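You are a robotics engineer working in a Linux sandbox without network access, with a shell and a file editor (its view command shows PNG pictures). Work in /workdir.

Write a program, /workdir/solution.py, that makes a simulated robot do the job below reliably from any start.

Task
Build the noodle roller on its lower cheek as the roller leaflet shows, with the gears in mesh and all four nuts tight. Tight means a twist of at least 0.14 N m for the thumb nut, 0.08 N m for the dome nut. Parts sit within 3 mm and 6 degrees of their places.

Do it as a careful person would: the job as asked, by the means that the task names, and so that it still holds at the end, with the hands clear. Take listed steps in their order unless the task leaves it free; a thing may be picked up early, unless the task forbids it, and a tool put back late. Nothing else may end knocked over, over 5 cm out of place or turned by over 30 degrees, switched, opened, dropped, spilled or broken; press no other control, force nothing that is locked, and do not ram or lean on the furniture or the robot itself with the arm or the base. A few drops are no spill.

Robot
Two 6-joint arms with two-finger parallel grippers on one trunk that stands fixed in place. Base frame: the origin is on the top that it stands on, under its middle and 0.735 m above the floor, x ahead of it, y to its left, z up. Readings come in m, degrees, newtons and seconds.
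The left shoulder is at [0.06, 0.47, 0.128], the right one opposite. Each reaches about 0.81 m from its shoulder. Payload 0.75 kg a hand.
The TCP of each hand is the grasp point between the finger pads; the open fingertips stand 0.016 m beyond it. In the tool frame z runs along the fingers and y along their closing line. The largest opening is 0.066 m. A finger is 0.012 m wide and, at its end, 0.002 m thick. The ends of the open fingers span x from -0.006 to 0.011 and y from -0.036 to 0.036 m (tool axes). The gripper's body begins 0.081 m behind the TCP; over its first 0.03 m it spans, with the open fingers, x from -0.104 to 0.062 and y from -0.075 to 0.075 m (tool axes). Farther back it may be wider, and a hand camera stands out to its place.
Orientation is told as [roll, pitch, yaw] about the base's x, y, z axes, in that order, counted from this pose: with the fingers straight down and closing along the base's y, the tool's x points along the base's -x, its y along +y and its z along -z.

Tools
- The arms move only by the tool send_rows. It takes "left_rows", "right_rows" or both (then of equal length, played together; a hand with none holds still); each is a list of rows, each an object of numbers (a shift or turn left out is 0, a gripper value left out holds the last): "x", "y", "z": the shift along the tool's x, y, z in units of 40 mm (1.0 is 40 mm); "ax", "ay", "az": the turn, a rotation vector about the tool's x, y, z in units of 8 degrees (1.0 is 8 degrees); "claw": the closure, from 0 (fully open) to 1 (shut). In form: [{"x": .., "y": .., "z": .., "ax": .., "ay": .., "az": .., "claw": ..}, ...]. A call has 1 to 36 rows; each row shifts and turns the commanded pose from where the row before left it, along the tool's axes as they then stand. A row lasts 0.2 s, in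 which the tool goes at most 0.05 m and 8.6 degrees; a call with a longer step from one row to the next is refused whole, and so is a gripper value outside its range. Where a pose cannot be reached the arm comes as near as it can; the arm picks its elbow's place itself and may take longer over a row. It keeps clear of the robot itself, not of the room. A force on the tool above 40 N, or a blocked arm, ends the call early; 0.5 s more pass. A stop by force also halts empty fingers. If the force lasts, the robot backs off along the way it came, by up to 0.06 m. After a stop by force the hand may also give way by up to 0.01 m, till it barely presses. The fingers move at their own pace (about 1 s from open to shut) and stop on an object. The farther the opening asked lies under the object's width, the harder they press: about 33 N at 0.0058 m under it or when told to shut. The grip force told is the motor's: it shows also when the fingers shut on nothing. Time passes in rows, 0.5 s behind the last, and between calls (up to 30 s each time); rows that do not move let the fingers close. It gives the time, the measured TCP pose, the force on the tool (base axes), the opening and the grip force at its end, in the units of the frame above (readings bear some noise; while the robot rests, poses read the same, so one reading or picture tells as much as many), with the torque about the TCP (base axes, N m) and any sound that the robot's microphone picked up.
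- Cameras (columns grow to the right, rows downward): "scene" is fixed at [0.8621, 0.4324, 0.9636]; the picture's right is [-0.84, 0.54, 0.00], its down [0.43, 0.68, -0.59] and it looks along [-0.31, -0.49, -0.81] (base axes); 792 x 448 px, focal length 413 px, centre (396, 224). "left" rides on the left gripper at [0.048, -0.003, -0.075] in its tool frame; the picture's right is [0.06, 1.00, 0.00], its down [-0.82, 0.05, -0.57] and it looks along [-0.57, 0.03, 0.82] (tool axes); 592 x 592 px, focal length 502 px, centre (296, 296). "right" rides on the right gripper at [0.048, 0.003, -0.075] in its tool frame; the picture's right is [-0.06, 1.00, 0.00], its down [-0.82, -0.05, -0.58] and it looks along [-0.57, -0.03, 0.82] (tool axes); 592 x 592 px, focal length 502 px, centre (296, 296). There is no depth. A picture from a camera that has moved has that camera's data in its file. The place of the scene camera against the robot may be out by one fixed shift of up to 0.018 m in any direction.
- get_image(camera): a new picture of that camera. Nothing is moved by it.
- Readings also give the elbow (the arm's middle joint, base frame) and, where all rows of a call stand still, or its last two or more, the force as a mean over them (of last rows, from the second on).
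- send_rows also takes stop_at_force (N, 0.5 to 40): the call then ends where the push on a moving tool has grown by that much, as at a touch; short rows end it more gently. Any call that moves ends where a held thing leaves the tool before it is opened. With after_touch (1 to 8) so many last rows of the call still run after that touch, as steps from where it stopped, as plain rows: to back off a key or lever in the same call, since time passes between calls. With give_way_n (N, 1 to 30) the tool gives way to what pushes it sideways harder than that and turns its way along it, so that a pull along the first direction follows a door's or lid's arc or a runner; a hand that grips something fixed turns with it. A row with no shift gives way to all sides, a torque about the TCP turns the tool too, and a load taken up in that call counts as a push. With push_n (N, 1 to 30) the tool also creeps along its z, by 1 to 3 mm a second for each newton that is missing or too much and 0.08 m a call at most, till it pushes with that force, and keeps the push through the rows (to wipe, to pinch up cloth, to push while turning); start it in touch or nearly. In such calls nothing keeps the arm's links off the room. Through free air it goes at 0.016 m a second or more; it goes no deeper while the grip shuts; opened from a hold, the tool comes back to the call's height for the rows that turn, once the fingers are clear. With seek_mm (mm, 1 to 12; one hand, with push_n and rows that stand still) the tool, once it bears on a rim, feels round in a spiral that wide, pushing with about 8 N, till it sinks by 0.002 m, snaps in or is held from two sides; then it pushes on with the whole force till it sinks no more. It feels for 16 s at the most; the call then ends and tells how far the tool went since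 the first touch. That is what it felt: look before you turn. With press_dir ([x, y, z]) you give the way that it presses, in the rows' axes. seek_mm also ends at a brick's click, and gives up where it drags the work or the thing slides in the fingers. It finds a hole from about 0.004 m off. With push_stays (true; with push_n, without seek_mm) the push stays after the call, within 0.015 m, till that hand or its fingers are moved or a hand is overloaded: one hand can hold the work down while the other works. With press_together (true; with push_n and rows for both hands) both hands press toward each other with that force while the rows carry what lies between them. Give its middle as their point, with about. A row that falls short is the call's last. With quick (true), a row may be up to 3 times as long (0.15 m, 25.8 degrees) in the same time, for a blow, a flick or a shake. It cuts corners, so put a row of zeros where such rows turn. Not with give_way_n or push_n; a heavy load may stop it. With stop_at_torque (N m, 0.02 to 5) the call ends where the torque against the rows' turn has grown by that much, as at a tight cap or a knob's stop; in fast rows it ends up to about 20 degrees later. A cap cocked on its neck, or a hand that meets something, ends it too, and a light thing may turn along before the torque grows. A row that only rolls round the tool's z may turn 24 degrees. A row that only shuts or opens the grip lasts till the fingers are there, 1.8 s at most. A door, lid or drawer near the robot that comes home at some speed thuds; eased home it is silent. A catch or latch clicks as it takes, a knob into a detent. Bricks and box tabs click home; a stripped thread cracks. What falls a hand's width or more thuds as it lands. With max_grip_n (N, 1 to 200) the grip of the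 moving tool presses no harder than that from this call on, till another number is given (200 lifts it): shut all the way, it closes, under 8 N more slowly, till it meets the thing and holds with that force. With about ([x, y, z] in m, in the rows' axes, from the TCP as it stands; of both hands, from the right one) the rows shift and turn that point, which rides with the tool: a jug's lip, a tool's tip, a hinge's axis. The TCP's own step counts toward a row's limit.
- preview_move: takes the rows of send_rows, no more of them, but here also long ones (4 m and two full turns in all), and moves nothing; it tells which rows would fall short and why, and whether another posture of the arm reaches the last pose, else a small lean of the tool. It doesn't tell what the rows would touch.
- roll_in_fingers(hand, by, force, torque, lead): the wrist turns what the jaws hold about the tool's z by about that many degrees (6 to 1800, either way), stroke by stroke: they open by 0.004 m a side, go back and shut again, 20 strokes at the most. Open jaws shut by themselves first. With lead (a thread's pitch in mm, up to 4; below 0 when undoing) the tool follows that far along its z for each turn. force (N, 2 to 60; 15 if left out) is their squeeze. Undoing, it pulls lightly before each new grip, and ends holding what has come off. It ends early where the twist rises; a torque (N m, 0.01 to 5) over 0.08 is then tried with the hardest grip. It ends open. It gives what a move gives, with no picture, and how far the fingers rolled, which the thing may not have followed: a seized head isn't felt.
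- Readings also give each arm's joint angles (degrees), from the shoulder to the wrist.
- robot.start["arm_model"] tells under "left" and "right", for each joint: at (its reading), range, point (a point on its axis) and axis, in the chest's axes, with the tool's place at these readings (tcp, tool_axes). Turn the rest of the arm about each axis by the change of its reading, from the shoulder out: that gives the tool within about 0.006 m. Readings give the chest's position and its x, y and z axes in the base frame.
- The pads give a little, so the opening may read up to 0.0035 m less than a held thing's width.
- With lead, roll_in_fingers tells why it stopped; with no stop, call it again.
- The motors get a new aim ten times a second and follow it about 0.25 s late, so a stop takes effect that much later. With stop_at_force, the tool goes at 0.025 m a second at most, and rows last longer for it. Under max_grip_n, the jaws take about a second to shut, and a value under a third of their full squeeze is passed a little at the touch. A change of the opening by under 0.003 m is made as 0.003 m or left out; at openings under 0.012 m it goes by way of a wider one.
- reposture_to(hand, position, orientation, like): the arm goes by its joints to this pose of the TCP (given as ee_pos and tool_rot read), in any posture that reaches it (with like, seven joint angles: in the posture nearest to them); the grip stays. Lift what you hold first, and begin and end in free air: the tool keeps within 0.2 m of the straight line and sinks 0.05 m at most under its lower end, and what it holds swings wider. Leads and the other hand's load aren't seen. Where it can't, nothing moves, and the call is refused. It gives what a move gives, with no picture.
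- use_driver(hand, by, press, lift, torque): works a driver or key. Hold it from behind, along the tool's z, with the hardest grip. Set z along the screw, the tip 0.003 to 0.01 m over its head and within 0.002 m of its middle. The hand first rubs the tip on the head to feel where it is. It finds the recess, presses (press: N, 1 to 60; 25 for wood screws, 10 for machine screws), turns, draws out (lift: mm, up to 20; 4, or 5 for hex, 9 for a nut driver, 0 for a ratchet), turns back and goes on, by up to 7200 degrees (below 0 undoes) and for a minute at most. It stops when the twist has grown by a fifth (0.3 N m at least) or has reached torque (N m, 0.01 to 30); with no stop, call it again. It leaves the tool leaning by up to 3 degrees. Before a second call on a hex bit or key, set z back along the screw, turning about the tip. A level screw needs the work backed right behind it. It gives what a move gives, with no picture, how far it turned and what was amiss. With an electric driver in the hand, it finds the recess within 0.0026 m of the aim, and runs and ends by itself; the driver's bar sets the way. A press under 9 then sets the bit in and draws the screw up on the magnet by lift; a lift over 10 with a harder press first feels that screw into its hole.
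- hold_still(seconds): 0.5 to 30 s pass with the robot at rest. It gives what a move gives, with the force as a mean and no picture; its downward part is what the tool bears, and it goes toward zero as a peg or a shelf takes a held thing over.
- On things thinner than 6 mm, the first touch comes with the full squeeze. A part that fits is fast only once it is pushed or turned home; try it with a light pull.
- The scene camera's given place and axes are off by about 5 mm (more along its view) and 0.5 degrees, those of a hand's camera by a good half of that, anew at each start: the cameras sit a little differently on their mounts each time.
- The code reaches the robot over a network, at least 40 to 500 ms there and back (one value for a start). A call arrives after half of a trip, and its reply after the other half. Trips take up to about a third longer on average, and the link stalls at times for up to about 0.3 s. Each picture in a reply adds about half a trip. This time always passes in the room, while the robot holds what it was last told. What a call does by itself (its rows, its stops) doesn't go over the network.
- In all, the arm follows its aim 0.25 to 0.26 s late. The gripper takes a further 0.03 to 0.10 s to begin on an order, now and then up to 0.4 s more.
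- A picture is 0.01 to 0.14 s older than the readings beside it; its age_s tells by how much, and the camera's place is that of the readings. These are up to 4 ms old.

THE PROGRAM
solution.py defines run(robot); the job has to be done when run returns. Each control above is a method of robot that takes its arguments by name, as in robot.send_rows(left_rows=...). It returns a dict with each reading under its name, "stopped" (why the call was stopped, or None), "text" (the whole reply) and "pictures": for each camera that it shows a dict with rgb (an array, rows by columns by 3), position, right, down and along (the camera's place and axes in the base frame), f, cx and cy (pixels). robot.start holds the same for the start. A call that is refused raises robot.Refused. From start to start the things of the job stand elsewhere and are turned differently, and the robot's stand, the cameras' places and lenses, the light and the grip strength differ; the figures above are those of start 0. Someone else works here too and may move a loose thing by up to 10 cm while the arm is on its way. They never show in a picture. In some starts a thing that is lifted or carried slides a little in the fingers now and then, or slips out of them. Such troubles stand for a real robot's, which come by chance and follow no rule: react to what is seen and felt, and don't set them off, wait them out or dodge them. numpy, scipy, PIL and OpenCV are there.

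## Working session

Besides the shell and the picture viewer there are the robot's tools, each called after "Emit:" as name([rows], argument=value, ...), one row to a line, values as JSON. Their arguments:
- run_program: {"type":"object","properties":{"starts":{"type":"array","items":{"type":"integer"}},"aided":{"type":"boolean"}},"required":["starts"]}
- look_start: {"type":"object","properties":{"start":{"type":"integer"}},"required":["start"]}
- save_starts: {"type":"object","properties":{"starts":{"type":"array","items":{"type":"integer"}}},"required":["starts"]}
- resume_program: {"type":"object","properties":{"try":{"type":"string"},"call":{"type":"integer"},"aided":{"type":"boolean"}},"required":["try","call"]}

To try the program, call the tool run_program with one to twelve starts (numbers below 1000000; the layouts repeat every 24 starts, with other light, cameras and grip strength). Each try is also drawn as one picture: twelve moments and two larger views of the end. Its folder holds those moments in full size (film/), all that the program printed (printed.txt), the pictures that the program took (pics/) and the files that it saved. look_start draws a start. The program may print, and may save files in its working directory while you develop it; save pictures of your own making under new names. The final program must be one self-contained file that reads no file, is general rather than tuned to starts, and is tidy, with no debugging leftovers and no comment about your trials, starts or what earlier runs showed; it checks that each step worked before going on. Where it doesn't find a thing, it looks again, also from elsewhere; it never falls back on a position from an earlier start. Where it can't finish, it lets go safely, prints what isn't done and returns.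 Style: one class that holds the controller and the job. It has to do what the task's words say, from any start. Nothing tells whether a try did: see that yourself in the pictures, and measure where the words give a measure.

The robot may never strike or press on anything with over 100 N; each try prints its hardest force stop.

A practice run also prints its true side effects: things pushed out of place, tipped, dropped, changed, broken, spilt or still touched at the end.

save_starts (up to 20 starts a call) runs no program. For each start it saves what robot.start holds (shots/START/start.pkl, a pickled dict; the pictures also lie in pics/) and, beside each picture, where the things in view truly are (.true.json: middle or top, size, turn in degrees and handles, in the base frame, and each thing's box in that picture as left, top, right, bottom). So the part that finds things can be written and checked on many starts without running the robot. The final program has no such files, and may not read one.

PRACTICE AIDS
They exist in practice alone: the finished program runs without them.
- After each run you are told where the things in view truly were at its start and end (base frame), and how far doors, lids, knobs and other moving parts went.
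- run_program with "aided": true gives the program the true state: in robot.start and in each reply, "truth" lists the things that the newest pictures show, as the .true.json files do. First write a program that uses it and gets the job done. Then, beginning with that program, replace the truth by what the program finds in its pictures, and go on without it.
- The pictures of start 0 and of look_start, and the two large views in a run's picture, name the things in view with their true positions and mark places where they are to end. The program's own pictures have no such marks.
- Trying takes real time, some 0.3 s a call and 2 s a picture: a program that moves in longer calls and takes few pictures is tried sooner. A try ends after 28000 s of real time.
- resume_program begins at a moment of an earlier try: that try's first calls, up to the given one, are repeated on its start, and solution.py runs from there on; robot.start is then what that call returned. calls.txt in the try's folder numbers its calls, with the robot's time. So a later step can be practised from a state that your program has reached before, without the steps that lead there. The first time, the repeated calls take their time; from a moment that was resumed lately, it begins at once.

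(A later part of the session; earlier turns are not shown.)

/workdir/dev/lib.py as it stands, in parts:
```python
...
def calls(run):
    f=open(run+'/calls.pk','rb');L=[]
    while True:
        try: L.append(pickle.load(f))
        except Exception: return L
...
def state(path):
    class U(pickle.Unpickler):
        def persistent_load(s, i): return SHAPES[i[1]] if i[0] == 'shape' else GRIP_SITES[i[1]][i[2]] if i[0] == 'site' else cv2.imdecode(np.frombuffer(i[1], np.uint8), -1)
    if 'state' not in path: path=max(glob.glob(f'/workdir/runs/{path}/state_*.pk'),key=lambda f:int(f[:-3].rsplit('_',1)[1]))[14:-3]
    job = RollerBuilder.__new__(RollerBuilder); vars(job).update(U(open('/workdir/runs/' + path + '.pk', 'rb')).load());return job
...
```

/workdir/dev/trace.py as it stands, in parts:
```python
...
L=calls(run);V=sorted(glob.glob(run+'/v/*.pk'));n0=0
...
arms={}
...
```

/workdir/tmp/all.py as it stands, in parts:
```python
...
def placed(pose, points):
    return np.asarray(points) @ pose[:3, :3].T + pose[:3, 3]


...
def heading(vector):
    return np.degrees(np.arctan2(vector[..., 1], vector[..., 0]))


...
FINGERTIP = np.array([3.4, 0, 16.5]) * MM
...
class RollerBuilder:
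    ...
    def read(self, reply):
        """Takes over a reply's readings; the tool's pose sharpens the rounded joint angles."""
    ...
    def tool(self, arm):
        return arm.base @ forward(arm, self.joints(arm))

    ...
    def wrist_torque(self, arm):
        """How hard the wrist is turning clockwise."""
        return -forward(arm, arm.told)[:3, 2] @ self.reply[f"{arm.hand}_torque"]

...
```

```bash
cd /workdir && rm -rf runs/022*/pics; dev/rl 022_start13 375 470 4500
```

```text
380 grip thumb nut [0 -.5 0 -.1 -.1 .4] .62_0.0255|384 grip thumb nut [0 -.6 0 0 0 0] .63_0.0255|388 low 8 0 0 [.5 -.6 7.6]|393 seated thumb nut [.2 -.1 7.5] yaw .2|393 screw right 10 c15|397 height [.2 0 7.8] was 7.5|402 stroke -168 168 bite 13.0 q3 39 rise 1.0|403 !!held thing l|403 TROUBLE the right arm reported: stopped in row 27 (right hand): the held thing left the tool; th|405 screw right 10 c15|409 height [.1 0 6.6] was 7.8|412 stroke -168 168 bite 13.0 q3 40 rise 1.0|336 T116 w25.8 6.4 [.5 .9 -1.3]|336 T112 w25.8 6.9 [.2 .4 -1.7]|90 T176 w26.2 7.5 [0 -.1 -1.8]|418 height [-.3 -.1 4.3] was 4.0|420 stroke -168 168 bite 10.0 q3 41 rise .0|336 T146 w25.8 6.3 [-.2 -.3 3.6]|336 T122 w25.8 6.0 [-.2 -.3 2.5]|425 height [-.4 .3 1.8] was 2.0|426 stroke -168 168 bite 10.0 q3 42 rise 1.5|289 T103 w26.9 6.7 [-.2 -.2 .2]|430 height [-.4 -.1 .8] was .9|431 stroke -168 168 bite 8.5 q3 41 rise 1.6|113 T104 w26.9 8.5 [-.3 -.2 -.9]|90 T145 w26.5 6.7 [0 -.1 -1.3]|90 T250 w26.9 8.7 [-.8 -.4 -.1]|437 height [0 .1 0] was .0|441 stroke -24 24 bite 10.0 q3 37 rise 1.1|443 twist 283 w25.5 [0 0 0]|444 twist 351 w25.5 [0 0 0]|445 twist 400 w25.5 [0 0 0]|446 twist 412 w25.5 [0 -.1 0]|447 twist 459 w25.5 [0 0 0]|451 height [.1 0 -.4] was .0|457 pick thumb nut left L-14 c2 [.1 .3 0] .56|466 grip thumb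 nut [0 -.8 0 .1 0 .1] .61_0.0258|470 grip thumb nut [0 0 0 -.2 0 .2] .64_0.0258|
```

View /workdir/runs/022_start13/film.png

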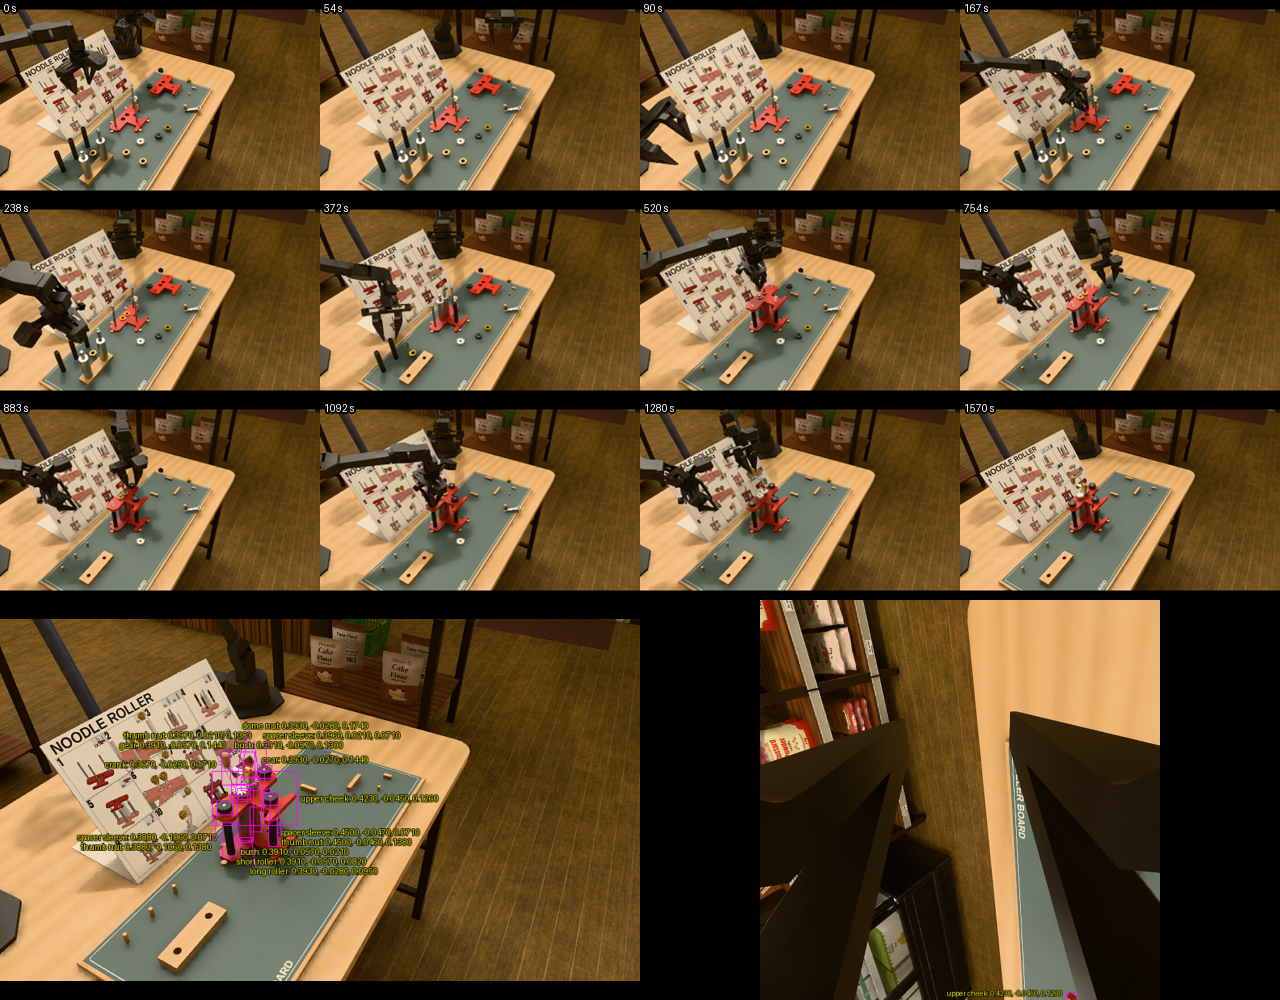

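```bash
cd /workdir && dev/rl 022_start13 475 620 3500 | sed -E 's/grip thumb[^|]*\|//g'; echo; dev/rl 022_start13 690 870 5000
```

```text
478 seated thumb nut [0 .1 7.7] yaw .1|478 screw left 10 c15|482 height [0 .1 7.7] was 7.8|483 stroke -168 168 bite 13.0 q3 49 rise 1.0|336 T104 w25.8 6.7 [-.2 .1 -.5]|336 T128 w25.8 6.1 [.2 .1 .9]|90 T78 w26.9 8.5 [-.2 -.6 2.8]|489 height [.6 0 5.0] was 5.2|491 stroke -168 168 bite 10.0 q3 48 rise 1.6|336 T108 w25.8 6.7 [.5 -.2 -3.6]|336 T65 w25.8 5.6 [.8 -.3 -1.5]|90 T88 w26.5 8.4 [.4 -.2 -.5]|497 height [.1 .2 2.6] was 2.5|502 stroke -168 168 bite 10.0 q3 49 rise .5|336 T125 w25.8 6.9 [0 .5 1.7]|171 T112 w26.9 7.5 [-1.7 -.4 2.1]|507 height [.5 -.1 .6] was .9|510 stroke -168 168 bite 8.5 q3 49 rise 1.5|90 T118 w26.5 6.7 [0 .1 1.4]|90 T137 w26.5 8.5 [0 -.9 1.4]|515 height [.2 .2 .1] was .0|520 stroke -24 24 bite 10.0 q3 44 rise 2.2|522 twist 18 w25.8 [-1.4 0 .2]|523 twist 71 w25.8 [-1.5 .1 .1]|524 twist 81 w25.8 [-1.6 .2 0]|525 twist 70 w25.8 [-1.6 .5 0]|526 twist -43 w25.8 [-1.6 .6 0]|534 stroke -24 24 bite 10.0 q3 45 rise 2.2|536 twist 82 w25.5 [-.2 -.1 0]|537 twist -35 w25.5 [-.2 -.4 .1]|538 twist 6 w25.5 [-.6 -.5 0]|539 twist 10 w25.5 [-.7 -.5 -.2]|540 twist 12 w25.5 [-.9 -.6 -.1]|546 stroke -24 24 bite 10.0 q3 45 rise 2.2|548 twist -21 w25.8 [-.2 -.2 0]|549 twist -21 w25.8 [-.3 -.3 0]|550 twist 72 w25.8 [-.6 -.4 -.2]|551 twist 183 w25.8 [-1.0 -.4 -.1]|552 twist 175 w25.8 [-1.3 -.5 -.1]|553 twist 143 w25.8 [-1.5 -.5 -.1]|554 twist 250 w25.8 [-1.7 -.5 0]|555 twist 176 w25.8 [-1.8 -.3 0]|559 height [.1 .1 0] was .2|564 pick thumb nut left L48 c5 [.2 -1.1 0] .43|571 576 581 low 8 0 0 [1.3 -1.9 14.5]|582 low 2 2 1.3 [-.9 .4 7.4]|587 seated thumb nut [-.3 .4 7.8] yaw .5|587 screw right 0 c5|593 height [0 .4 7.9] was 7.8|596 stroke -168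 168 bite 13.0 q3 64 rise 1.0|336 T135 w26.2 6.7 [-.5 -.2 -1.7]|336 T104 w25.8 6.8 [-.4 0 -1.8]|90 T94 w25.8 6.6 [-.7 .1 0]|602 height [-.1 .1 5.5] was 5.3|603 stroke -168 168 bite 13.0 q3 64 rise .3|336 T109 w25.8 5.9 [0 .6 -2.9]|336 T93 w25.8 6.1 [.8 .9 -3.1]|608 height [-.2 .3 3.1] was 3.2|609 stroke -168 168 bite 13.0 q3 64 rise -1.2|336 T104 w25.8 7.2 [-.1 1.3 -.3]|305 T135 w26.5 6.6 [-.5 .2 -.7]|614 height [-.2 .2 1.0] was .9|616 stroke -168 168 bite 10.0 q3 65 rise -1.5|158 T106 w26.5 6.9 [-.3 .7 .7]|90 T113 w26.5 6.9 [-.5 .6 .7]|90 T177 w26.9 7.4 [-1.1 .6 1.0]|

690 low 8 0 0 [.1 -.1 13.3]|691 low 2 2 1.3 [.2 .9 5.3]|692 low 8 0 0 [1.1 -.8 -.1]|697 seated gear [0 .1 -.1] yaw 1.8|701 pick crank left L-32 c8 [-.8 .2 0] .59|707 grip crank [-.1 .3 0 -2.1 -.2 .9] .50_0.0153|707 TROUBLE the crank is not seen in the fingers|710 grip crank [0 -.4 .3 .6 .1 -.2] .46_0.0153|725 confirm crank [-.6 -1.1 0 -.5 -2.7 .7] .82|730 pick crank left L-32 c9 [.3 .5 0] .56|736 grip crank [-.1 -.4 -2.0 1.2 0 -.7] .55_0.0153|740 grip crank [0 .5 .5 -.1 .1 0] .48_0.0153|743 grip crank [-.2 .6 -1.1 -1.7 -.1 .6] .44_0.0153|750 low 8 0 0 [0 .3 17.9]|751 low 8 0 0 [-.6 1.3 5.2]|752 low 8 0 0 [-.4 -.3 -2.0]|757 seated crank [.5 .2 .1] yaw -.4|761 pick dome nut left L30 c3 [0 .1 0] .84|769 grip dome nut [0 0 0 0 0 -.8] .83_0.0207|773 grip dome nut [0 -.1 0 -.1 .1 -.5] .67_0.0207|775 low 8 0 0 [.2 -.2 6.0]|780 seated dome nut [0 .2 4.8] yaw -.3|780 screw right 10 c21|784 height [0 .3 5.0] was 4.9|793 height [.5 0 5.9] was 5.0|795 stroke -160 176 bite 10.0 q3 38 rise 1.0|336 T92 w21.8 8.1 [.2 -.1 1.4]|336 T161 w21.8 7.9 [.3 0 1.3]|271 T97 w20.7 6.6 [.3 .3 .9]|801 height [.1 -.6 4.4] was 3.4|802 stroke -160 176 bite 10.0 q3 38 rise 1.8|803 !!held thing l|803 TROUBLE the right arm reported: stopped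 in row 21 (right hand): the held thing left the tool; th|805 screw right 10 c22|811 height [-.3 -.8 2.3] was 4.4|827 height [-1.2 0 2.1] was 2.4|829 stroke -72 264 bite 10.0 q3 38 rise 1.0|336 T107 w21.8 8.2 [-.1 -.1 .8]|114 T100 w22.1 7.4 [0 -.1 2.1]|834 height [.7 .5 1.7] was .9|835 stroke -72 264 bite 10.0 q3 39 rise 1.8|300 T113 w21.1 6.7 [.8 -.5 -2.1]|839 height [.7 -.1 1.1] was .9|840 stroke -72 264 bite 8.5 q3 38 rise 1.0|283 T90 w21.1 6.9 [.7 -.7 -1.4]|90 T103 w21.4 6.6 [1.0 -.3 .3]|90 T112 w21.4 6.5 [.7 -.4 0]|846 height [.3 .2 -.9] was .0|851 stroke -24 21 bite 13.0 q3 28 rise .8|853 twist 44 w21.1 [-.6 -.2 0]|854 twist -12 w21.1 [-.9 -.5 0]|855 twist 53 w21.1 [-1.2 -.7 0]|856 twist 253 w21.8 [-.1 -2.3 -.1]|857 twist 246 w21.8 [0 -2.7 -.2]|858 twist 263 w22.1 [.3 -2.9 -.3]|859 twist 203 w22.1 [.8 -3.4 -.2]|860 twist 157 w21.8 [1.2 -4. -.2]|864 height [.2 -.7 -.1] was .0|864 crank off 9.6 22.24512883618499 .015|867 height [.5 -.8 -.2] was .0|867 crank off 2.0 22.748900566494257 .015|868 DONE|
```

```bash
cd /workdir && cat dev/trace.py | head -30; cat > dev/tw.py <<'E'
# tw.py RUN a b : per call tool yaw, tip, width, grip, torque, force
exec(open('/workdir/dev/lib.py').read())
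run,a,b=sys.argv[1],int(sys.argv[2]),int(sys.argv[3])
job=state(run);L=calls('/workdir/runs/'+run);off=int(os.environ.get('OFF',0));p0=None
for n in range(a,b+1):
    name,k,o=L[n-off]
    if name=='get_image': continue
    job.read(o);h=k.get('hand') or ('left' if 'left_rows' in k else 'right');arm=job.arms[h];T=job.tool(arm)
    print(n,h[0],'r%d'%len(k.get(h+'_rows',[])),'yaw %.1f'%heading(T[:3,1]),'tip',(placed(T,FINGERTIP*(0,0,1))*1e3).round(1),'w%.1f'%(arm.width*1e3),'g%.0f'%o[h+'_grip_force'],'T%d'%(job.wrist_torque(arm)*1e3),'F',(arm.base[:3,:3]@o[h+'_ft_force']).round(0),'t%.0f'%o['clock'])
E
python3 dev/tw.py 022_start13 441 448;python3 dev/tw.py 022_start13 546 556; dev/lg 022_start13 | grep -E "^(515|559|451|437) see"
```

```text
exec(open('/workdir/dev/lib.py').read())
run='/workdir/runs/'+sys.argv[1];a,b=int(sys.argv[2]),int(sys.argv[3])
L=calls(run);V=sorted(glob.glob(run+'/v/*.pk'));n0=0
try: n0=int(open(run+'/log.txt').readline().split()[0][1:]) if 'resumed' in open(run+'/log.txt').readline() else 0
except Exception: pass
arms={}
for f in V:
    if int(f[-7:-3])<=b+8 or len(arms)<1: v=pickle.load(open(f,'rb'));arms[v['arm'].hand]=v['arm']
job=RollerBuilder.__new__(RollerBuilder);job.arms=arms
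for arm in arms.values(): arm.ok=0
for n,(name,k,o) in enumerate(L[1:],n0+1):
    if name=='get_image':
        f=f'{run}/v/{n:04d}.pk'
        if os.path.exists(f) and n<=b:
            v=pickle.load(open(f,'rb'))['arm'];arms[v.hand].aim=v.aim
        if a<=n<=b: print(n,'img',k['camera'])
        continue
    job.read(o)
    for h,arm in arms.items():
        if name=='reposture_to' and k['hand']==h: arm.aim=frame(Rotation.from_euler('xyz',k['orientation'],degrees=True).as_matrix()*(-1,1,-1),k['position'])
        rows=k.get(h+'_rows',[])
        for w in rows: arm.aim=arm.aim@twist(np.r_[np.radians([8*w.get(c,0) for c in('ax','ay','az')]),[.04*w.get(c,0) for c in 'xyz']])
        if (rows or k.get('hand')==h) and a<=n<=b:
            T=job.tool(arm);c=backward(arm,arm.aim);C=arm.base@forward(arm,c+arm.offsets)
            f=lambda x,p=1:'['+' '.join(f'{y:.{p}f}' for y in x)+']'
            print(n,h[0],len(rows),'tip',f(placed(T,FINGERTIP)*1e3),'cmd-',f((placed(C,FINGERTIP)-placed(T,FINGERTIP))*1e3),'lead',f(c-arm.told,2),'F',f(arm.base[:3,:3]@o[h+'_ft_force']),'w%.1f'%(arm.width*1e3),*(['T',f(arm.base[:3,:3]@o[h+'_torque'],2),'q',f(arm.told,2)] if len(sys.argv)>4 else []))
441 r r4 yaw 163.5 tip [ 59.3   2.3 136.4] w34.0 g0 T92 F [-11. -12.  -4.] t734
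442 r r1 yaw 163.5 tip [ 59.1   2.8 136.6] w25.5 g25 T174 F [-12. -13.  -0.] t736
443 r r2 yaw 154.2 tip [ 59.4   2.6 136.5] w25.5 g25 T393 F [11. 10.  1.] t737
444 r r1 yaw 152.5 tip [ 59.6   2.5 136.6] w25.5 g24 T460 F [7. 6. 3.] t738
445 r r1 yaw 151.0 tip [ 59.6   2.5 136.6] w25.5 g24 T508 F [6. 6. 2.] t739
446 r r1 yaw 149.4 tip [ 59.6   2.4 136.6] w25.5 g24 T520 F [7. 5. 3.] t740
447 r r1 yaw 147.8 tip [ 59.6   2.4 136.6] w25.5 g25 T566 F [6. 5. 4.] t740
448 r r1 yaw 147.7 tip [ 59.4   2.2 136.4] w34.3 g0 T1 F [-4. -5. -1.] t742
546 l r4 yaw 63.9 tip [  4.2  62.8 136.6] w34.3 g0 T132 F [-7. 10. -2.] t924
547 l r1 yaw 63.7 tip [  4.4  62.6 136.4] w25.8 g25 T-16 F [-7. 10.  0.] t926
548 l r2 yaw 53.6 tip [  3.9  61.8 136.3] w25.8 g24 T83 F [ 10. -14.   4.] t927
549 l r2 yaw 43.6 tip [  3.4  61.3 136.4] w25.8 g24 T83 F [-6.  6. -2.] t928
550 l r2 yaw 33.6 tip [  2.6  60.8 136.1] w25.8 g24 T176 F [-10.  11.  -5.] t929
551 l r2 yaw 23.7 tip [  1.7  60.5 136.2] w25.8 g25 T285 F [-8. 10. -5.] t930
552 l r1 yaw 21.5 tip [  1.3  60.3 136.2] w25.8 g25 T277 F [-9. 11. -6.] t931
553 l r1 yaw 19.4 tip [  1.   60.3 136.2] w25.8 g24 T245 F [-9. 10. -6.] t932
554 l r1 yaw 17.5 tip [  0.6  60.2 136.2] w25.8 g25 T351 F [-9. 11. -6.] t933
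555 l r1 yaw 15.4 tip [  0.4  60.4 136.2] w25.8 g24 T279 F [-9. 11. -6.] t934
556 l r1 yaw 15.2 tip [  0.5  60.5 136.2] w34.0 g0 T85 F [ 3. -2.  0.] t936
437 see [.5 -.5 0 -.5 .1 -.2] .54_A [0 0 -.5 .1 .5 .2] O [-.3 .7 .2] M [0 0]
451 see [-.9 .1 0 .5 0 -.6] .52_A [0 0 -.4 .5 .8 -.1] O [0 .7 0] M [0 0]
515 see [0 -.5 0 .1 .1 .1] .61_A [.1 0 -.7 .3 0 -.1] O [-.2 -.6 -.1] M [0 0]
559 see [-.2 -.6 0 -1.6 -.2 -.3] .64_A [0 0 0 -.2 1.0 -.1] O [0 -.1 0] M [0 0]
```

```bash
cd /workdir && dev/rl 022_start22 725 790 1500; dev/lg 022_start22 | awk '$1>700' | grep " see" | head -20;  dev/rl 022_start4 680 716 1500; dev/lg 022_start4 | awk '$1>660' | grep " see" | head
```

```text
728 seated thumb nut [-.3 -.5 7.8] yaw .7|728 screw right 10 c15|734 height [-.7 0 7.6] was 7.8|741 stroke -164 168 bite 13.0 q3 47 rise 1.0|742 !!held thing l|742 TROUBLE the right arm reported: stopped in row 24 (right hand): the held thing left the tool; th|743 screw right 10 c15|747 height [0 -.3 3.5] was 7.7|757 stroke -164 168 bite 10.0 q3 46 rise 1.0|332 T73 w22.2 0 [15.1 -9.9 .1]|761 height [1.6 -.3 3.9] was 3.6|761 TROUBLE the thumb nut is not seen on its thread|761 screw right 10 c15|765 height [.8 -1.2 3.5] was 3.6|775 stroke -120 212 bite 10.0 q3 48 rise 1.0|332 T163 w24.3 6.8 [-4.2 6.9 -2.6]|779 height [-.4 0 4.4] was 3.6|779 TROUBLE the thumb nut is not seen on its thread|779 screw right 10 c15|783 height [.3 -.2 3.8] was 3.6|783 TROUBLE the thumb nut is not seen on its thread|783 Traceback (most recent call last):|
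719 see [0 0 0 .1 0 .3] .63_A [0 0 -1.2 .2 -.6 -.3] O [0 -.1 -.4] M [.1 0]
728 see [.8 .5 0 .2 .1 -1.2] .68_A [0 0 -1.5 .3 -.7 -1.1] O [.1 -.3 -1.1] M [0 0]
734 see [.3 1.8 0 -.2 .1 1.0] .59_A [0 .1 -1.3 .4 -1.0 0] O [-.3 -.1 0] M [0 0]
747 see [-.6 -1.0 0 .2 -.2 -3.2] .37_A [-.2 0 .3 -.9 -.2 .7] O [-.7 -.1 -1.2] M [0 0]
761 see [-.1 -.5 0 -.3 .1 -.4] .26_A [0 0 -.3 -1.9 0 0] O [0 .2 .4] M [0 0]
761 TROUBLE the thumb nut is not seen on its thread
765 see [-.5 -.1 0 0 .6 .1] .31_A [.1 0 -.1 -3.5 1.2 .3] O [0 .5 .1] M [0 0]
779 see [0 0 0 -.7 .2 .9] .22_A [0 0 0 -3.4 .4 .1] O [1.0 .7 -.7] M [0 0]
779 TROUBLE the thumb nut is not seen on its thread
783 see [0 -.1 0 -.1 -.4 .7] .19_A [-.1 .1 -.4 -3.4 .1 .5] O [.6 .8 -.5] M [0 0]
783 TROUBLE the thumb nut is not seen on its thread
 raise Trouble(f"the {nut.kind} is not seen on its thread")
<run_path>.Trouble: the thumb nut is not seen on its thread
684 seated thumb nut [-.1 -.3 7.7] yaw .5|684 screw right 10 c15|690 height [.5 -.7 7.6] was 7.8|700 stroke -168 168 bite 13.0 q3 44 rise 1.0|701 !!held thing l|701 TROUBLE the right arm reported: stopped in row 24 (right hand): the held thing left the tool; th|702 screw right 10 c15|706 height [0 .2 8.9] was 7.6|706 TROUBLE the thumb nut is not seen on its thread|706 screw right 10 c15|710 height [-1.0 .1 10.2] was 7.6|710 TROUBLE the thumb nut is not seen on its thread|710 screw right 10 c15|714 height [1.4 1.2 6.9] was 7.6|714 TROUBLE the thumb nut is not seen on its thread|714 Traceback (most recent call last):|
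661 see [-.6 -.1 0 .5 .1 -.5] .57_A [-.3 -.3 -.6 .2 .8 -.2] O [.1 .2 .1] M [0 0]
675 see [.1 .4 0 0 0 -.1] .71_A [0 -.1 .1 .1 1.3 -.1] O [-.1 .5 -.1] M [.3 -.2]
684 see [.2 1.3 0 -.2 .2 -3.8] .70_A [0 .1 -.5 -.1 1.0 -.1] O [-.4 .3 -.1] M [.3 -.2]
690 see [-.8 1.7 0 0 -.1 -.3] .64_A [-.3 -.3 -.5 .1 .8 -.6] O [-1.0 0 -.5] M [-.1 0]
706 see [0 -.3 0 -.2 -.3 2.2] .19_A [.4 -.5 -.5 .2 .7 1.1] O [1.3 -.6 .7] M [0 0]
706 TROUBLE the thumb nut is not seen on its thread
710 see [.3 -.1 0 0 .1 2.2] .22_A [-.2 0 -1.4 1.8 -.1 -.1] O [1.4 -1.0 .6] M [0 0]
710 TROUBLE the thumb nut is not seen on its thread
714 see [0 0 0 -.1 .1 -.1] .23_A [-.2 -.8 -3.4 2.9 -1.8 .6] O [-.7 1.3 1.0] M [0 0]
714 TROUBLE the thumb nut is not seen on its thread
```

```bash
cd /workdir && for s in 13 2 0 22 4 8; do echo "== $s"; dev/lg 022_start$s 170 | grep -E " twist| screw |stroke -?[0-9]{1,2} [0-9]{1,2} .*" | awk '/screw/{printf "\n%s %s L%s: ",$1,$3,$4} /stroke/{st=1;n=$1} /twist/{if(st){printf " |%s ",n};st=0; gsub(/w/,"",$4); if($4!=w){printf "(%s)",$4}; w=$4; printf "%s ",$3}' | grep "|" | cut -c1-700; done
```

```text
== 13
405 right L10:  |441 (25.5)283 351 400 412 459 
478 left L10:  |520 (25.8)18 71 81 70 -43  |534 (25.5)82 -35 6 10 12  |546 (25.8)-21 -21 72 183 175 143 250 176 
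587 right L0:  |624 372 368 321 282 301 
805 right L10:  |851 (21.1)44 -12 53 (21.8)253 246 (22.1)263 203 (21.8)157 
== 2
603 left L44:  |669 (26.0)-245 -286  |678 (25.2)-152 -126  |683 (26.0)-154 -281  |690 (25.2)-179 -235  |710 -240 -167  |717 (26.0)-159 -303  |724 (25.6)-113 -184  |731 (26.0)-164 -110  |744 (25.2)-84 -211  |751 (26.0)-218 -6  |760 (25.6)-111 -17  |770 (25.2)42 (25.6)209 245 -117 109 -101  |788 -140 104 138 -228  |795 -114 122 83 8  |804 -293 142 -47  |812 -128 86  |829 -149 85  |838 -61 65  |845 -127 38  |853 -153 53  |865 23 10  |871 -169 64  |877 -21 81  |883 -7 81 
887 left L44:  |903 13 175 321 -112 88 -11  |915 120 167 79 173 172  |924 53 95  |929 71 165 257 59 78 444 
1000 left L15:  |1013 -28 28 27 189 234 225 266 287 
1081 right L10:  |1114 -29 -30 -7 0 46  |1124 14 -38 -37 -35 53  |1134 (26.0)-11 -37 4 7 44  |1145 (25.6)3 22 -16 -43 26  |1160 323 (25.2)343 (25.6)374 451 387 
== 0
475 right L25:  |544 (25.2)-117 -110 -50  |551 (25.3)-97 -88 -2  |558 -16 -137 -76  |566 -107 -71 46 
574 right L25:  |587 80 (25.2)77 (25.3)246 (25.2)315 365 339 206 
624 left L25:  |720 (25.7)13 146 132 146 (25.8)216 98  |735 (25.7)-27 (25.3)300 275 298 303 (25.5)324 
== 22
411 right L32:  |536 (25.2)-121 -84 -154  |542 -243 -107 -87  |557 -198 -76 21  |572 -4 67 -37 
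585 right L31:  |599 (25.5)189 189 153 238 286 
641 left L0:  |686 36 85 163 206 254 250 326 
== 4
557 left L11:  |577 (25.5)286 (25.3)387 351 (25.5)439 426 
611 left L0:  |649 (25.7)100 (25.5)42 (25.3)289 263 (25.5)282 251 (25.7)211 
== 8
568 right L35:  |589 (25.7)-142 -61 48  |595 -49 2 (25.9)27  |601 (25.7)-175 -34 115 79  |612 68 57 77  |623 198 77 114 102 -4 59  |634 (25.4)-126 62 98 37  |645 149 235 175 (25.2)189 227 
685 left L10:  |716 (25.6)-54 -64 4 -34 9  |727 (25.5)-9 -13 56 206 280 333 350 381 
765 right L10:  |811 (25.4)42 21 -53 -1 37  |819 (25.7)-37 -1 -18 24 0  |828 (25.6)30 -22 -13 -4 47  |836 (25.4)-9 -21 71 323 332 367 422 450 
```

```bash
cd /workdir && python3 dev/tw.py 022_start22 729 760; python3 dev/tw.py 022_start4 690 705; ls runs/022_start22/v | tail -22 | grep jpg | tr '\n' ' '; cat dev/show.py
```

```text
729 l r22 yaw 39.7 tip [-97.2 128.9 177.4] w34.2 g0 T-109 F [ 5. -4.  1.] t1268
730 l r1 yaw 40.1 tip [-97.5 129.6 177. ] w66.0 g0 T-19 F [ 2. -4.  1.] t1269
731 r r1 yaw -179.3 tip [   2.3 -180.6  179.8] w33.9 g0 T-56 F [-3. -2.  0.] t1270
732 r r11 yaw 146.3 tip [ -7.6 -65.  161.6] w33.9 g0 T82 F [ -8. -12.  -5.] t1273
735 r r5 yaw 146.4 tip [ -0.3 -63.1 138.2] w33.9 g0 T-93 F [ -9. -12.  -3.] t1277
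736 r r4 yaw 145.8 tip [ -0.5 -64.5 138.8] w33.9 g0 T49 F [ -8. -13.  -5.] t1278
737 r r4 yaw 145.8 tip [ -1.5 -64.2 137.7] w33.9 g0 T-119 F [ -7. -12.  -4.] t1280
738 r r4 yaw 145.8 tip [ -0.8 -65.7 136.4] w33.9 g0 T-75 F [ -8. -12.  -3.] t1281
739 r r4 yaw 145.9 tip [  0.4 -63.  135.9] w33.9 g0 T-12 F [ -8. -12.  -4.] t1283
740 r r4 yaw 145.8 tip [  0.7 -62.9 136.2] w33.9 g0 T-17 F [ -7. -12.  -4.] t1284
741 r r4 yaw 145.9 tip [ -0.  -63.2 137.3] w33.9 g0 T-3 F [ -8. -12.  -4.] t1286
742 r r25 yaw 8.0 tip [  5.6 -74.  134.2] w23.4 g1 T-68 F [-4. -6. -3.] t1292
743 r r0 yaw 8.2 tip [  4.3 -76.6 131.7] w23.4 g0 T-23 F [ -8. -12.  -3.] t1293
744 r r1 yaw 8.2 tip [  4.7 -76.4 131.6] w34.2 g0 T-32 F [-5. -8. -2.] t1294
745 r r23 yaw 145.9 tip [ -2.2 -66.9 162.5] w34.2 g0 T-81 F [ -9. -12.  -5.] t1300
748 r r5 yaw 146.3 tip [ -0.6 -57.9 153.3] w34.5 g0 T-36 F [ -8. -10.   8.] t1303
749 r r6 yaw 146.0 tip [ -3.1 -61.1 132.3] w34.5 g1 T61 F [ -8. -12.   0.] t1305
750 r r4 yaw 146.3 tip [ -3.8 -62.4 132.3] w34.5 g0 T-30 F [ -9. -11.  -3.] t1307
751 r r4 yaw 146.3 tip [ -3.9 -62.8 133.9] w34.5 g0 T77 F [-10. -12.  -4.] t1308
752 r r4 yaw 146.2 tip [ -3.3 -61.7 135.3] w34.5 g1 T-63 F [-10. -12.  -3.] t1310
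753 r r4 yaw 146.2 tip [ -3.5 -62.7 135. ] w34.5 g1 T-14 F [-10. -13.  -3.] t1311
754 r r4 yaw 146.3 tip [ -3.3 -61.5 135.6] w34.5 g0 T-22 F [-11. -12.  -4.] t1313
755 r r4 yaw 146.3 tip [ -3.1 -61.4 135.4] w34.8 g1 T65 F [-12. -12.  -4.] t1314
756 r r4 yaw 146.2 tip [ -3.1 -61.9 136.2] w34.8 g2 T41 F [-12. -12.  -4.] t1316
757 r r4 yaw 146.2 tip [ -2.6 -61.1 136.5] w34.8 g1 T-33 F [-11. -11.  -5.] t1317
758 r r25 yaw -23.4 tip [ 15.5 -73.3 138.1] w22.2 g0 T73 F [5. 7. 4.] t1323
759 r r9 yaw 142.9 tip [ 19.1 -74.2 143.4] w33.9 g0 T-150 F [ 1. -2.  1.] t1326
691 r r5 yaw 144.8 tip [  5.9 -64.9 154.7] w33.2 g0 T-32 F [ -5. -12.  10.] t1306
692 r r6 yaw 144.6 tip [  5.8 -64.3 154.6] w33.2 g0 T88 F [ -5. -14.  15.] t1308
693 r r6 yaw 144.9 tip [  5.9 -63.3 154.8] w33.0 g0 T9 F [ -7. -14.  18.] t1311
694 r r6 yaw 144.7 tip [  6.1 -63.1 154.8] w33.0 g0 T-80 F [ -7. -13.  19.] t1313
695 r r6 yaw 145.0 tip [  5.8 -63.  154.7] w32.8 g0 T-28 F [ -5. -13.  18.] t1315
696 r r6 yaw 144.5 tip [  6.1 -63.1 154.8] w33.0 g0 T-39 F [ -5. -11.  18.] t1317
697 r r6 yaw 145.0 tip [  5.8 -62.7 154.7] w32.8 g0 T3 F [ -4. -13.  17.] t1319
698 r r6 yaw 144.6 tip [  5.8 -62.8 154.6] w33.0 g0 T-66 F [ -5. -13.  18.] t1321
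699 r r6 yaw 144.7 tip [  6.  -62.2 154.6] w33.0 g0 T-68 F [ -5. -12.  19.] t1323
700 r r6 yaw 144.9 tip [  5.9 -62.  154.5] w33.0 g0 T-59 F [ -6. -13.  17.] t1325
701 r r27 yaw 45.1 tip [ 14.7 -73.6 135.1] w22.7 g0 T-11 F [0. 0. 2.] t1332
702 r r0 yaw 45.1 tip [ 13.6 -75.5 134.6] w22.4 g0 T15 F [ -9. -10.  -2.] t1333
703 r r1 yaw 45.1 tip [ 13.6 -75.6 134.6] w34.3 g0 T54 F [-1. -2. -1.] t1335
704 r r18 yaw 146.6 tip [-12.1 -61.1 147.1] w34.5 g0 T13 F [ -8. -13.  -4.] t1340
0734.jpg 0746.jpg 0747.jpg 0760.jpg 0761.jpg 0764.jpg 0765.jpg 0778.jpg 0779.jpg 0782.jpg 0783.jpg # show.py RUN cols n n n...  : views with the believed parts drawn
exec(open('/workdir/dev/lib.py').read())
run=sys.argv[1];ims=[]
for n in sys.argv[3:]:
    if ':' in n: run,n=n.split(':')
    v=loadview(f'/workdir/runs/{run}/v/{int(n.rstrip("r")):04d}');a=v.arm;T=a.base@forward(a,v.told+a.offsets)
    P=[(p['kind'],T@p['grip'] if p['held'] in(True,a.hand) else p['pose']) for p in v.parts]
    S=[s for k,p in P for s in solids_at(p,SHAPES[k].solids)];im=bgr(v)
    if not n.endswith('r'):
        for k,p in P: dots(im,outline_in(v,SHAPES[k].edges,p,S).pixels,(0,255,0),r=12)
    ims.append(label(im,n))
mont(ims,int(sys.argv[2]))
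```

```bash
cd /workdir && python3 dev/show.py 022_start22 2 733 734 746 747
```

```text
(no output)
```

View /workdir/tmp/a.jpg

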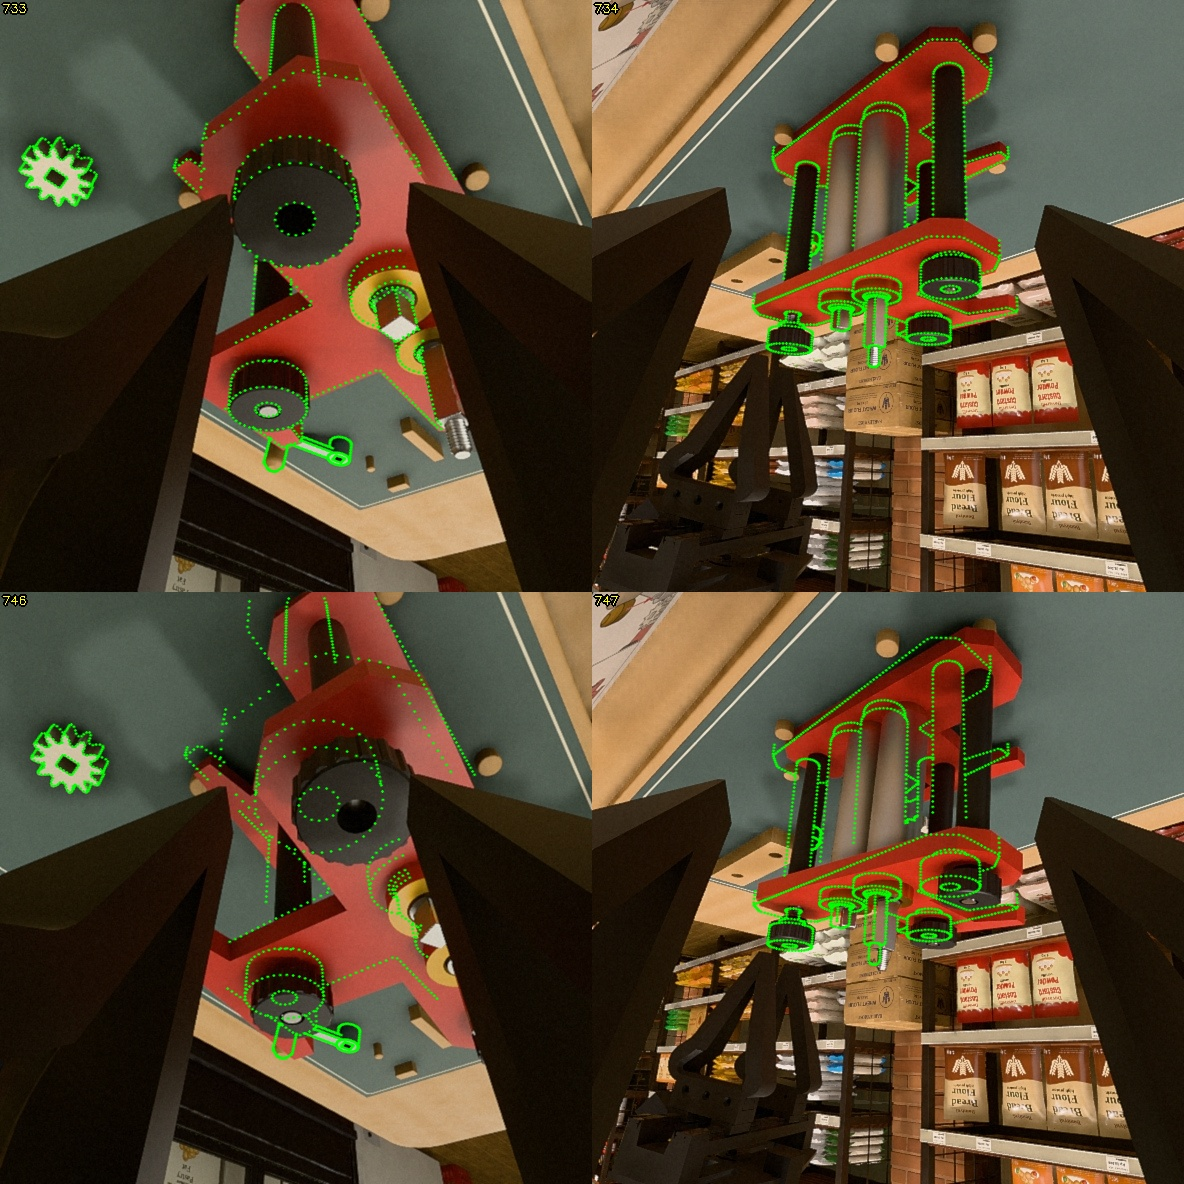

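```bash
cd /workdir && python3 dev/trace.py 022_start22 739 744 1 | cut -c1-230; python3 dev/trace.py 022_start22 757 759 1 | cut -c1-230; python3 - <<'E'
exec(open('/workdir/dev/lib.py').read())
L=calls('runs/022_start22')
print([ {k:round(v,2) for k,v in r.items() if abs(v)>.004} for r in L[742][1]['right_rows']]);print(L[742][2]['text'][:700])
E
```

```text
739 r 4 tip [-1.5 -65.7 135.3] cmd- [1.2 3.7 10.9] lead [0.04 -0.27 -1.42 0.17 0.22 -0.07] F [-8.4 -11.7 -4.5] w33.9 T [0.09 0.00 0.00] q [53.69 38.72 47.10 -2.29 83.59 -4.15]
740 r 4 tip [-1.2 -65.7 135.6] cmd- [1.0 3.3 11.3] lead [0.05 -0.27 -1.52 0.14 0.42 -0.01] F [-7.5 -11.7 -4.5] w33.9 T [0.05 -0.07 -0.02] q [53.67 38.73 47.02 -2.29 83.59 -4.16]
741 r 4 tip [-1.9 -66.0 136.7] cmd- [1.4 3.6 10.9] lead [0.00 -0.20 -1.56 0.23 0.31 -0.08] F [-8.4 -11.8 -3.8] w33.9 T [0.07 -0.05 -0.00] q [53.69 38.62 47.01 -2.25 83.79 -4.15]
742 r 25 tip [5.1 -70.7 134.6] cmd- [-3.1 12.6 18.8] lead [0.96 -0.97 -1.39 0.48 -0.97 31.44] F [-3.6 -5.8 -3.1] w23.4 T [0.08 -0.11 -0.07] q [52.70 38.40 47.80 -2.51 84.60 132.38]
743 r 0 tip [3.8 -73.2 132.0] cmd- [1.2 2.5 10.6] lead [-0.00 -0.77 -0.51 0.12 -0.33 -0.03] F [-8.1 -11.8 -2.8] w23.4 T [0.06 -0.04 -0.02] q [52.70 39.38 46.40 -2.63 86.63 132.33]
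744 r 1 tip [4.2 -73.0 131.9] cmd- [0.9 2.3 10.7] lead [0.02 -0.82 -0.42 0.09 -0.31 -0.02] F [-5.3 -8.4 -2.5] w34.2 T [-0.05 -0.02 -0.04] q [52.68 39.43 46.32 -2.60 86.61 132.33]
757 r 4 tip [-4.5 -63.9 135.9] cmd- [15.7 -6.3 12.6] lead [-1.46 -0.91 -0.56 -0.53 -0.57 0.05] F [-11.3 -10.8 -4.6] w34.8 T [0.17 0.02 -0.01] q [53.86 38.87 46.69 -1.80 83.99 -4.29]
758 r 25 tip [16.8 -70.2 138.7] cmd- [-6.6 6.7 15.5] lead [0.87 -1.08 -0.78 0.17 0.14 0.68] F [5.4 6.5 3.6] w22.2 T [-0.06 0.11 0.08] q [51.89 38.43 47.22 -2.39 83.42 163.10]
759 r 9 tip [17.1 -76.9 142.8] cmd- [-10.1 7.5 10.0] lead [1.10 -0.97 -0.06 0.48 -0.11 -0.93] F [1.0 -2.5 1.4] w33.9 T [0.15 -0.00 -0.13] q [51.66 38.31 46.49 -2.70 83.67 -3.29]
[{'claw': 0.48}, {'ax': 0.01, 'ay': -0.06, 'az': 0.01, 'x': 0.02, 'y': -0.01, 'z': -0.12}, {'az': -2.56}, {'az': -2.56}, {'az': -2.56}, {'az': -2.56}, {'az': -2.56}, {'az': -2.56}, {'az': -2.56}, {'az': -2.56}, {'claw': 0.64}, {'az': 2.96}, {'az': 2.96}, {'az': 2.96}, {'az': 2.96}, {'az': 2.96}, {'az': 2.96}, {'az': 2.96}, {'az': 2.96}, {'az': 2.96}, {'az': 2.96}, {'az': 2.96}, {'az': 2.96}, {'az': 2.96}, {'az': 2.96}]
clock: 1292.1
left_ee_pos: [0.3125, 0.1889, 0.1925]
left_tool_rot: [-6.1, -35.3, -44.9]
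left_ft_force: [-0.3, 1.7, -1.6]
left_torque: [0.0, -0.14, 0.02]
left_width: 0.066
left_grip_force: 0.1
left_joint angles: [44.8, -16.3, 0.0, 121.4, 9.6, 40.1, -7.5]
left_elbow: [0.041, 0.4891, 0.433]
right_ee_pos: [0.4089, -0.0264, 0.149]
right_tool_rot: [8.5, 4.3, -79.3]
right_ft_force: [-3.9, -5.7, -3.1]
right_torque: [0.08, -0.11, -0.07]
right_width: 0.0234
right_grip_force: 0.9
right_joint angles: [52.7, 38.4, 0.0, 47.8, -2.5, 84.6, 132.4]
right_elbow: [0.201, -0.2851, 0.3259]
right joints allow a turn about the tool's z of: [40.0, -300.0]
chest position: [0.0001, 0.0001, 0.128]
chest axes: [[1.0, 0.
```

```bash
cd /workdir && for p in "13 403" "13 803" "4 556" "4 396" "4 421" "2 574" "2 602" "2 982" "2 999" "0 573" "22 584" "8 567"; do set -- $p; echo "-- $p $(dev/lg 022_start$1 | grep "^$2 !!" | grep -oE 'row [0-9]+') | $(dev/lg 022_start$1 70 | awk -v n=$2 '$1<n' | tail -1)"; python3 dev/tw.py 022_start$1 $(($2-1)) $2; done 2>&1 | cut -c1-130
```

```text
-- 13 403 row 27 | 402 stroke -168 168 bite 13.0 q3 39 rise 1.0
402 r r4 yaw 139.6 tip [ 57.7   1.2 137.1] w34.3 g0 T106 F [-12. -12.  -5.] t625
403 r r27 yaw -22.3 tip [ 56.4  -6.9 135.8] w23.8 g4 T-62 F [4. 7. 7.] t632
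-- 13 803 row 21 | 802 stroke -160 176 bite 10.0 q3 38 rise 1.8
802 r r4 yaw 150.7 tip [ -0.7  15.6 166.2] w28.9 g0 T104 F [-11. -12.  -4.] t1413
803 r r27 yaw 115.8 tip [ -6.1   6.  165.9] w18.0 g0 T-60 F [-12. -16.  -6.] t1419
-- 4 556 row 33 | 
555 l r27 yaw -121.0 tip [ 58.7  -0.7 143.2] w26.0 g7 T116 F [0. 0. 0.] t1017
556 l r34 yaw -83.2 tip [ 57.2   0.9 145. ] w24.0 g2 T-64 F [-5.  5. -1.] t1026
-- 4 396 row 4 | 
396 r r24 yaw 57.3 tip [ -18.7 -205.7  145.6] w0.0 g18 T-98 F [-2. -3. -2.] t709
-- 4 421 row 6 | 
421 r r22 yaw 57.5 tip [ -15.5 -168.7  131.2] w0.0 g18 T47 F [2. 3. 1.] t755
-- 2 574 row 6 | 
573 l r6 yaw 178.0 tip [ 58.8  -2.1 141. ] w27.2 g8 T141 F [10. -7.  4.] t944
574 l r6 yaw 177.5 tip [ 56.1  -4.5 147.6] w23.2 g0 T90 F [ 9. -7.  4.] t947
-- 2 602 row 7 | 
601 l r4 yaw -168.0 tip [ 59.1  -2.2 135.3] w34.4 g0 T-70 F [-10.  10.  -1.] t985
602 l r7 yaw -178.9 tip [ 57.5  -6.9 147. ] w24.0 g2 T16 F [ 9. -7.  4.] t988
-- 2 982 row 18 | 
981 l r30 yaw -125.4 tip [  3.2  63.7 142.4] w26.0 g6 T114 F [-5.  6.  1.] t1523
982 l r18 yaw -10.3 tip [ -1.3  60.3 148. ] w22.4 g0 T-105 F [ 4. -4.  2.] t1528
-- 2 999 row 13 | 
998 l r4 yaw 42.1 tip [  2.9  64.4 139.6] w34.4 g0 T-78 F [-12.  12.  -5.] t1557
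999 l r13 yaw -16.9 tip [ -1.4  61.6 145.9] w23.2 g1 T-40 F [-2.  3. -2.] t1561
-- 0 573 row 9 | 
572 r r7 yaw -18.4 tip [ 57.8  -0.7 138.7] w34.3 g0 T85 F [-14. -11.  -5.] t1187
573 r r9 yaw -38.8 tip [ 59.8   2.1 148.5] w24.0 g0 T-58 F [-6. -4. -2.] t1191
-- 22 584 row 9 | 
583 r r4 yaw -5.1 tip [ 58.3  -1.6 135.9] w34.2 g0 T82 F [-10. -13.  -3.] t1008
584 r r9 yaw -25.8 tip [ 61.4  -1.6 144.4] w21.9 g0 T37 F [ 9. 11.  5.] t1012
-- 8 567 row 7 | 
566 r r4 yaw -12.5 tip [ 59.3   0.9 136.3] w34.2 g0 T101 F [-14. -12.  -3.] t967
567 r r7 yaw -28.5 tip [ 61.7   0.4 146.5] w23.5 g0 T-59 F [10.  8.  3.] t970
```

```bash
cd /workdir
dev/lg 022_start10 | awk '$1>=150 && $1<=215' | head -24; python3 dev/tw.py 022_start10 176 196 | cut -c1-100; ls runs/022_start10/v | grep jpg | awk -F. '$1>170 && $1<215' | tr '\n' ' '
```

```text
152 pick short roller right L3 c4 [.1 -.4 0] .80
162 grip short roller [.8 .8 3.5 -.3 0 0] .82_0.0112
166 grip short roller [-.1 0 -.7 0 0 0] .80_0.0112
166 see [0 0 .1 -.1 0 .3] .81_A [0 0 .1 -.3 -.3 0] O [-.8 .2 -.2] M [0 -.1]
170 low 8 0 0 [-.8 .3 6.4]
171 low 8 0 0 [-.1 -.6 -.5]
176 see [.4 .1 -4.6 0 -.8 .4] .84_A [.1 -.1 .2 -.2 -.3 .1] O [-.8 .3 .1] M [0 .1]
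176 seated short roller [0 -.6 -.2] yaw -4.7
180 pick long roller right L6 c6 [0 -.3 0] .73
185 grip long roller [-.2 .3 3.6 -.2 0 -.1] .74_0.0112
190 grip long roller [-.3 .4 .7 -1.7 .1 .9] .40_0.0112
190 see [-.2 .5 0 .1 -.1 1.6] .42_A [-.1 0 0 -.1 -.1 0] O [-.5 .3 .2] M [.2 0]
190 TROUBLE the long roller is not seen in the fingers
193 grip long roller [.1 1.0 .1 .1 .1 .1] .41_0.0112
208 confirm long roller [-.4 -.5 .2 1.4 -.8 -.1] .18
177 r r1 yaw 12.1 tip [  2.2 -17.  151.4] w30.2 g0 T84 F [-9. -9. -4.] t255
178 r r8 yaw -0.1 tip [  61.2 -213.5  146.9] w30.2 g0 T-68 F [9. 5. 2.] t258
179 r r2 yaw -0.0 tip [  59.2 -213.7  137.4] w30.2 g0 T-19 F [ 2. -1.  3.] t259
181 r r2 yaw 0.1 tip [  59.  -212.3  122.9] w30.2 g0 T-61 F [7. 3. 1.] t260
182 r r1 yaw -0.2 tip [  60.7 -213.3  122.5] w30.2 g0 T70 F [ 2. -0. -1.] t261
183 r r1 yaw -0.2 tip [  60.5 -213.5  122.3] w11.2 g28 T44 F [-2. -1.  0.] t262
184 r r5 yaw -0.4 tip [  61. -215.  147.] w11.2 g27 T89 F [-1. -1. -7.] t264
186 r r36 yaw 19.2 tip [-84.3  50.2 268.2] w11.2 g28 T159 F [-1. -4. -2.] t273
187 r r9 yaw -3.4 tip [ -0.6  11.9 153.7] w11.2 g28 T81 F [ -8. -11.  -6.] t275
188 r r4 yaw -3.4 tip [  0.1  11.1 145.5] w11.2 g28 T41 F [-10. -10.  -6.] t276
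191 r r1 yaw -3.4 tip [  0.2  11.2 145.8] w11.2 g28 T50 F [ -9. -11.  -6.] t280
192 r r19 yaw -4.5 tip [  57.2 -213.2  144.7] w11.2 g27 T95 F [0. 0. 0.] t285
194 r r3 yaw -4.7 tip [  61.6 -213.6  135.2] w11.5 g28 T62 F [ 2.  0. 17.] t288
195 r r8 yaw -4.8 tip [  61.4 -214.   131.1] w11.5 g28 T-7 F [ 2.  0. 24.] t291
196 r r1 yaw -4.8 tip [  60.3 -213.6  131.2] w11.5 g28 T91 F [-3. -1.  4.] t292
0175.jpg 0176.jpg 0180.jpg 0185.jpg 0189.jpg 0190.jpg 0193.jpg 0202.jpg 0205.jpg 0208.jpg 0212.jpg 
```

```bash
cd /workdir && python3 dev/show.py 022_start10 3 185 189 190 193 202 205 && python3 -c "
import cv2;i=cv2.imread('/workdir/tmp/a.jpg');cv2.imwrite('/workdir/tmp/a.jpg',cv2.resize(i,None,fx=.75,fy=.75,interpolation=3))"
```

```text
(no output)
```

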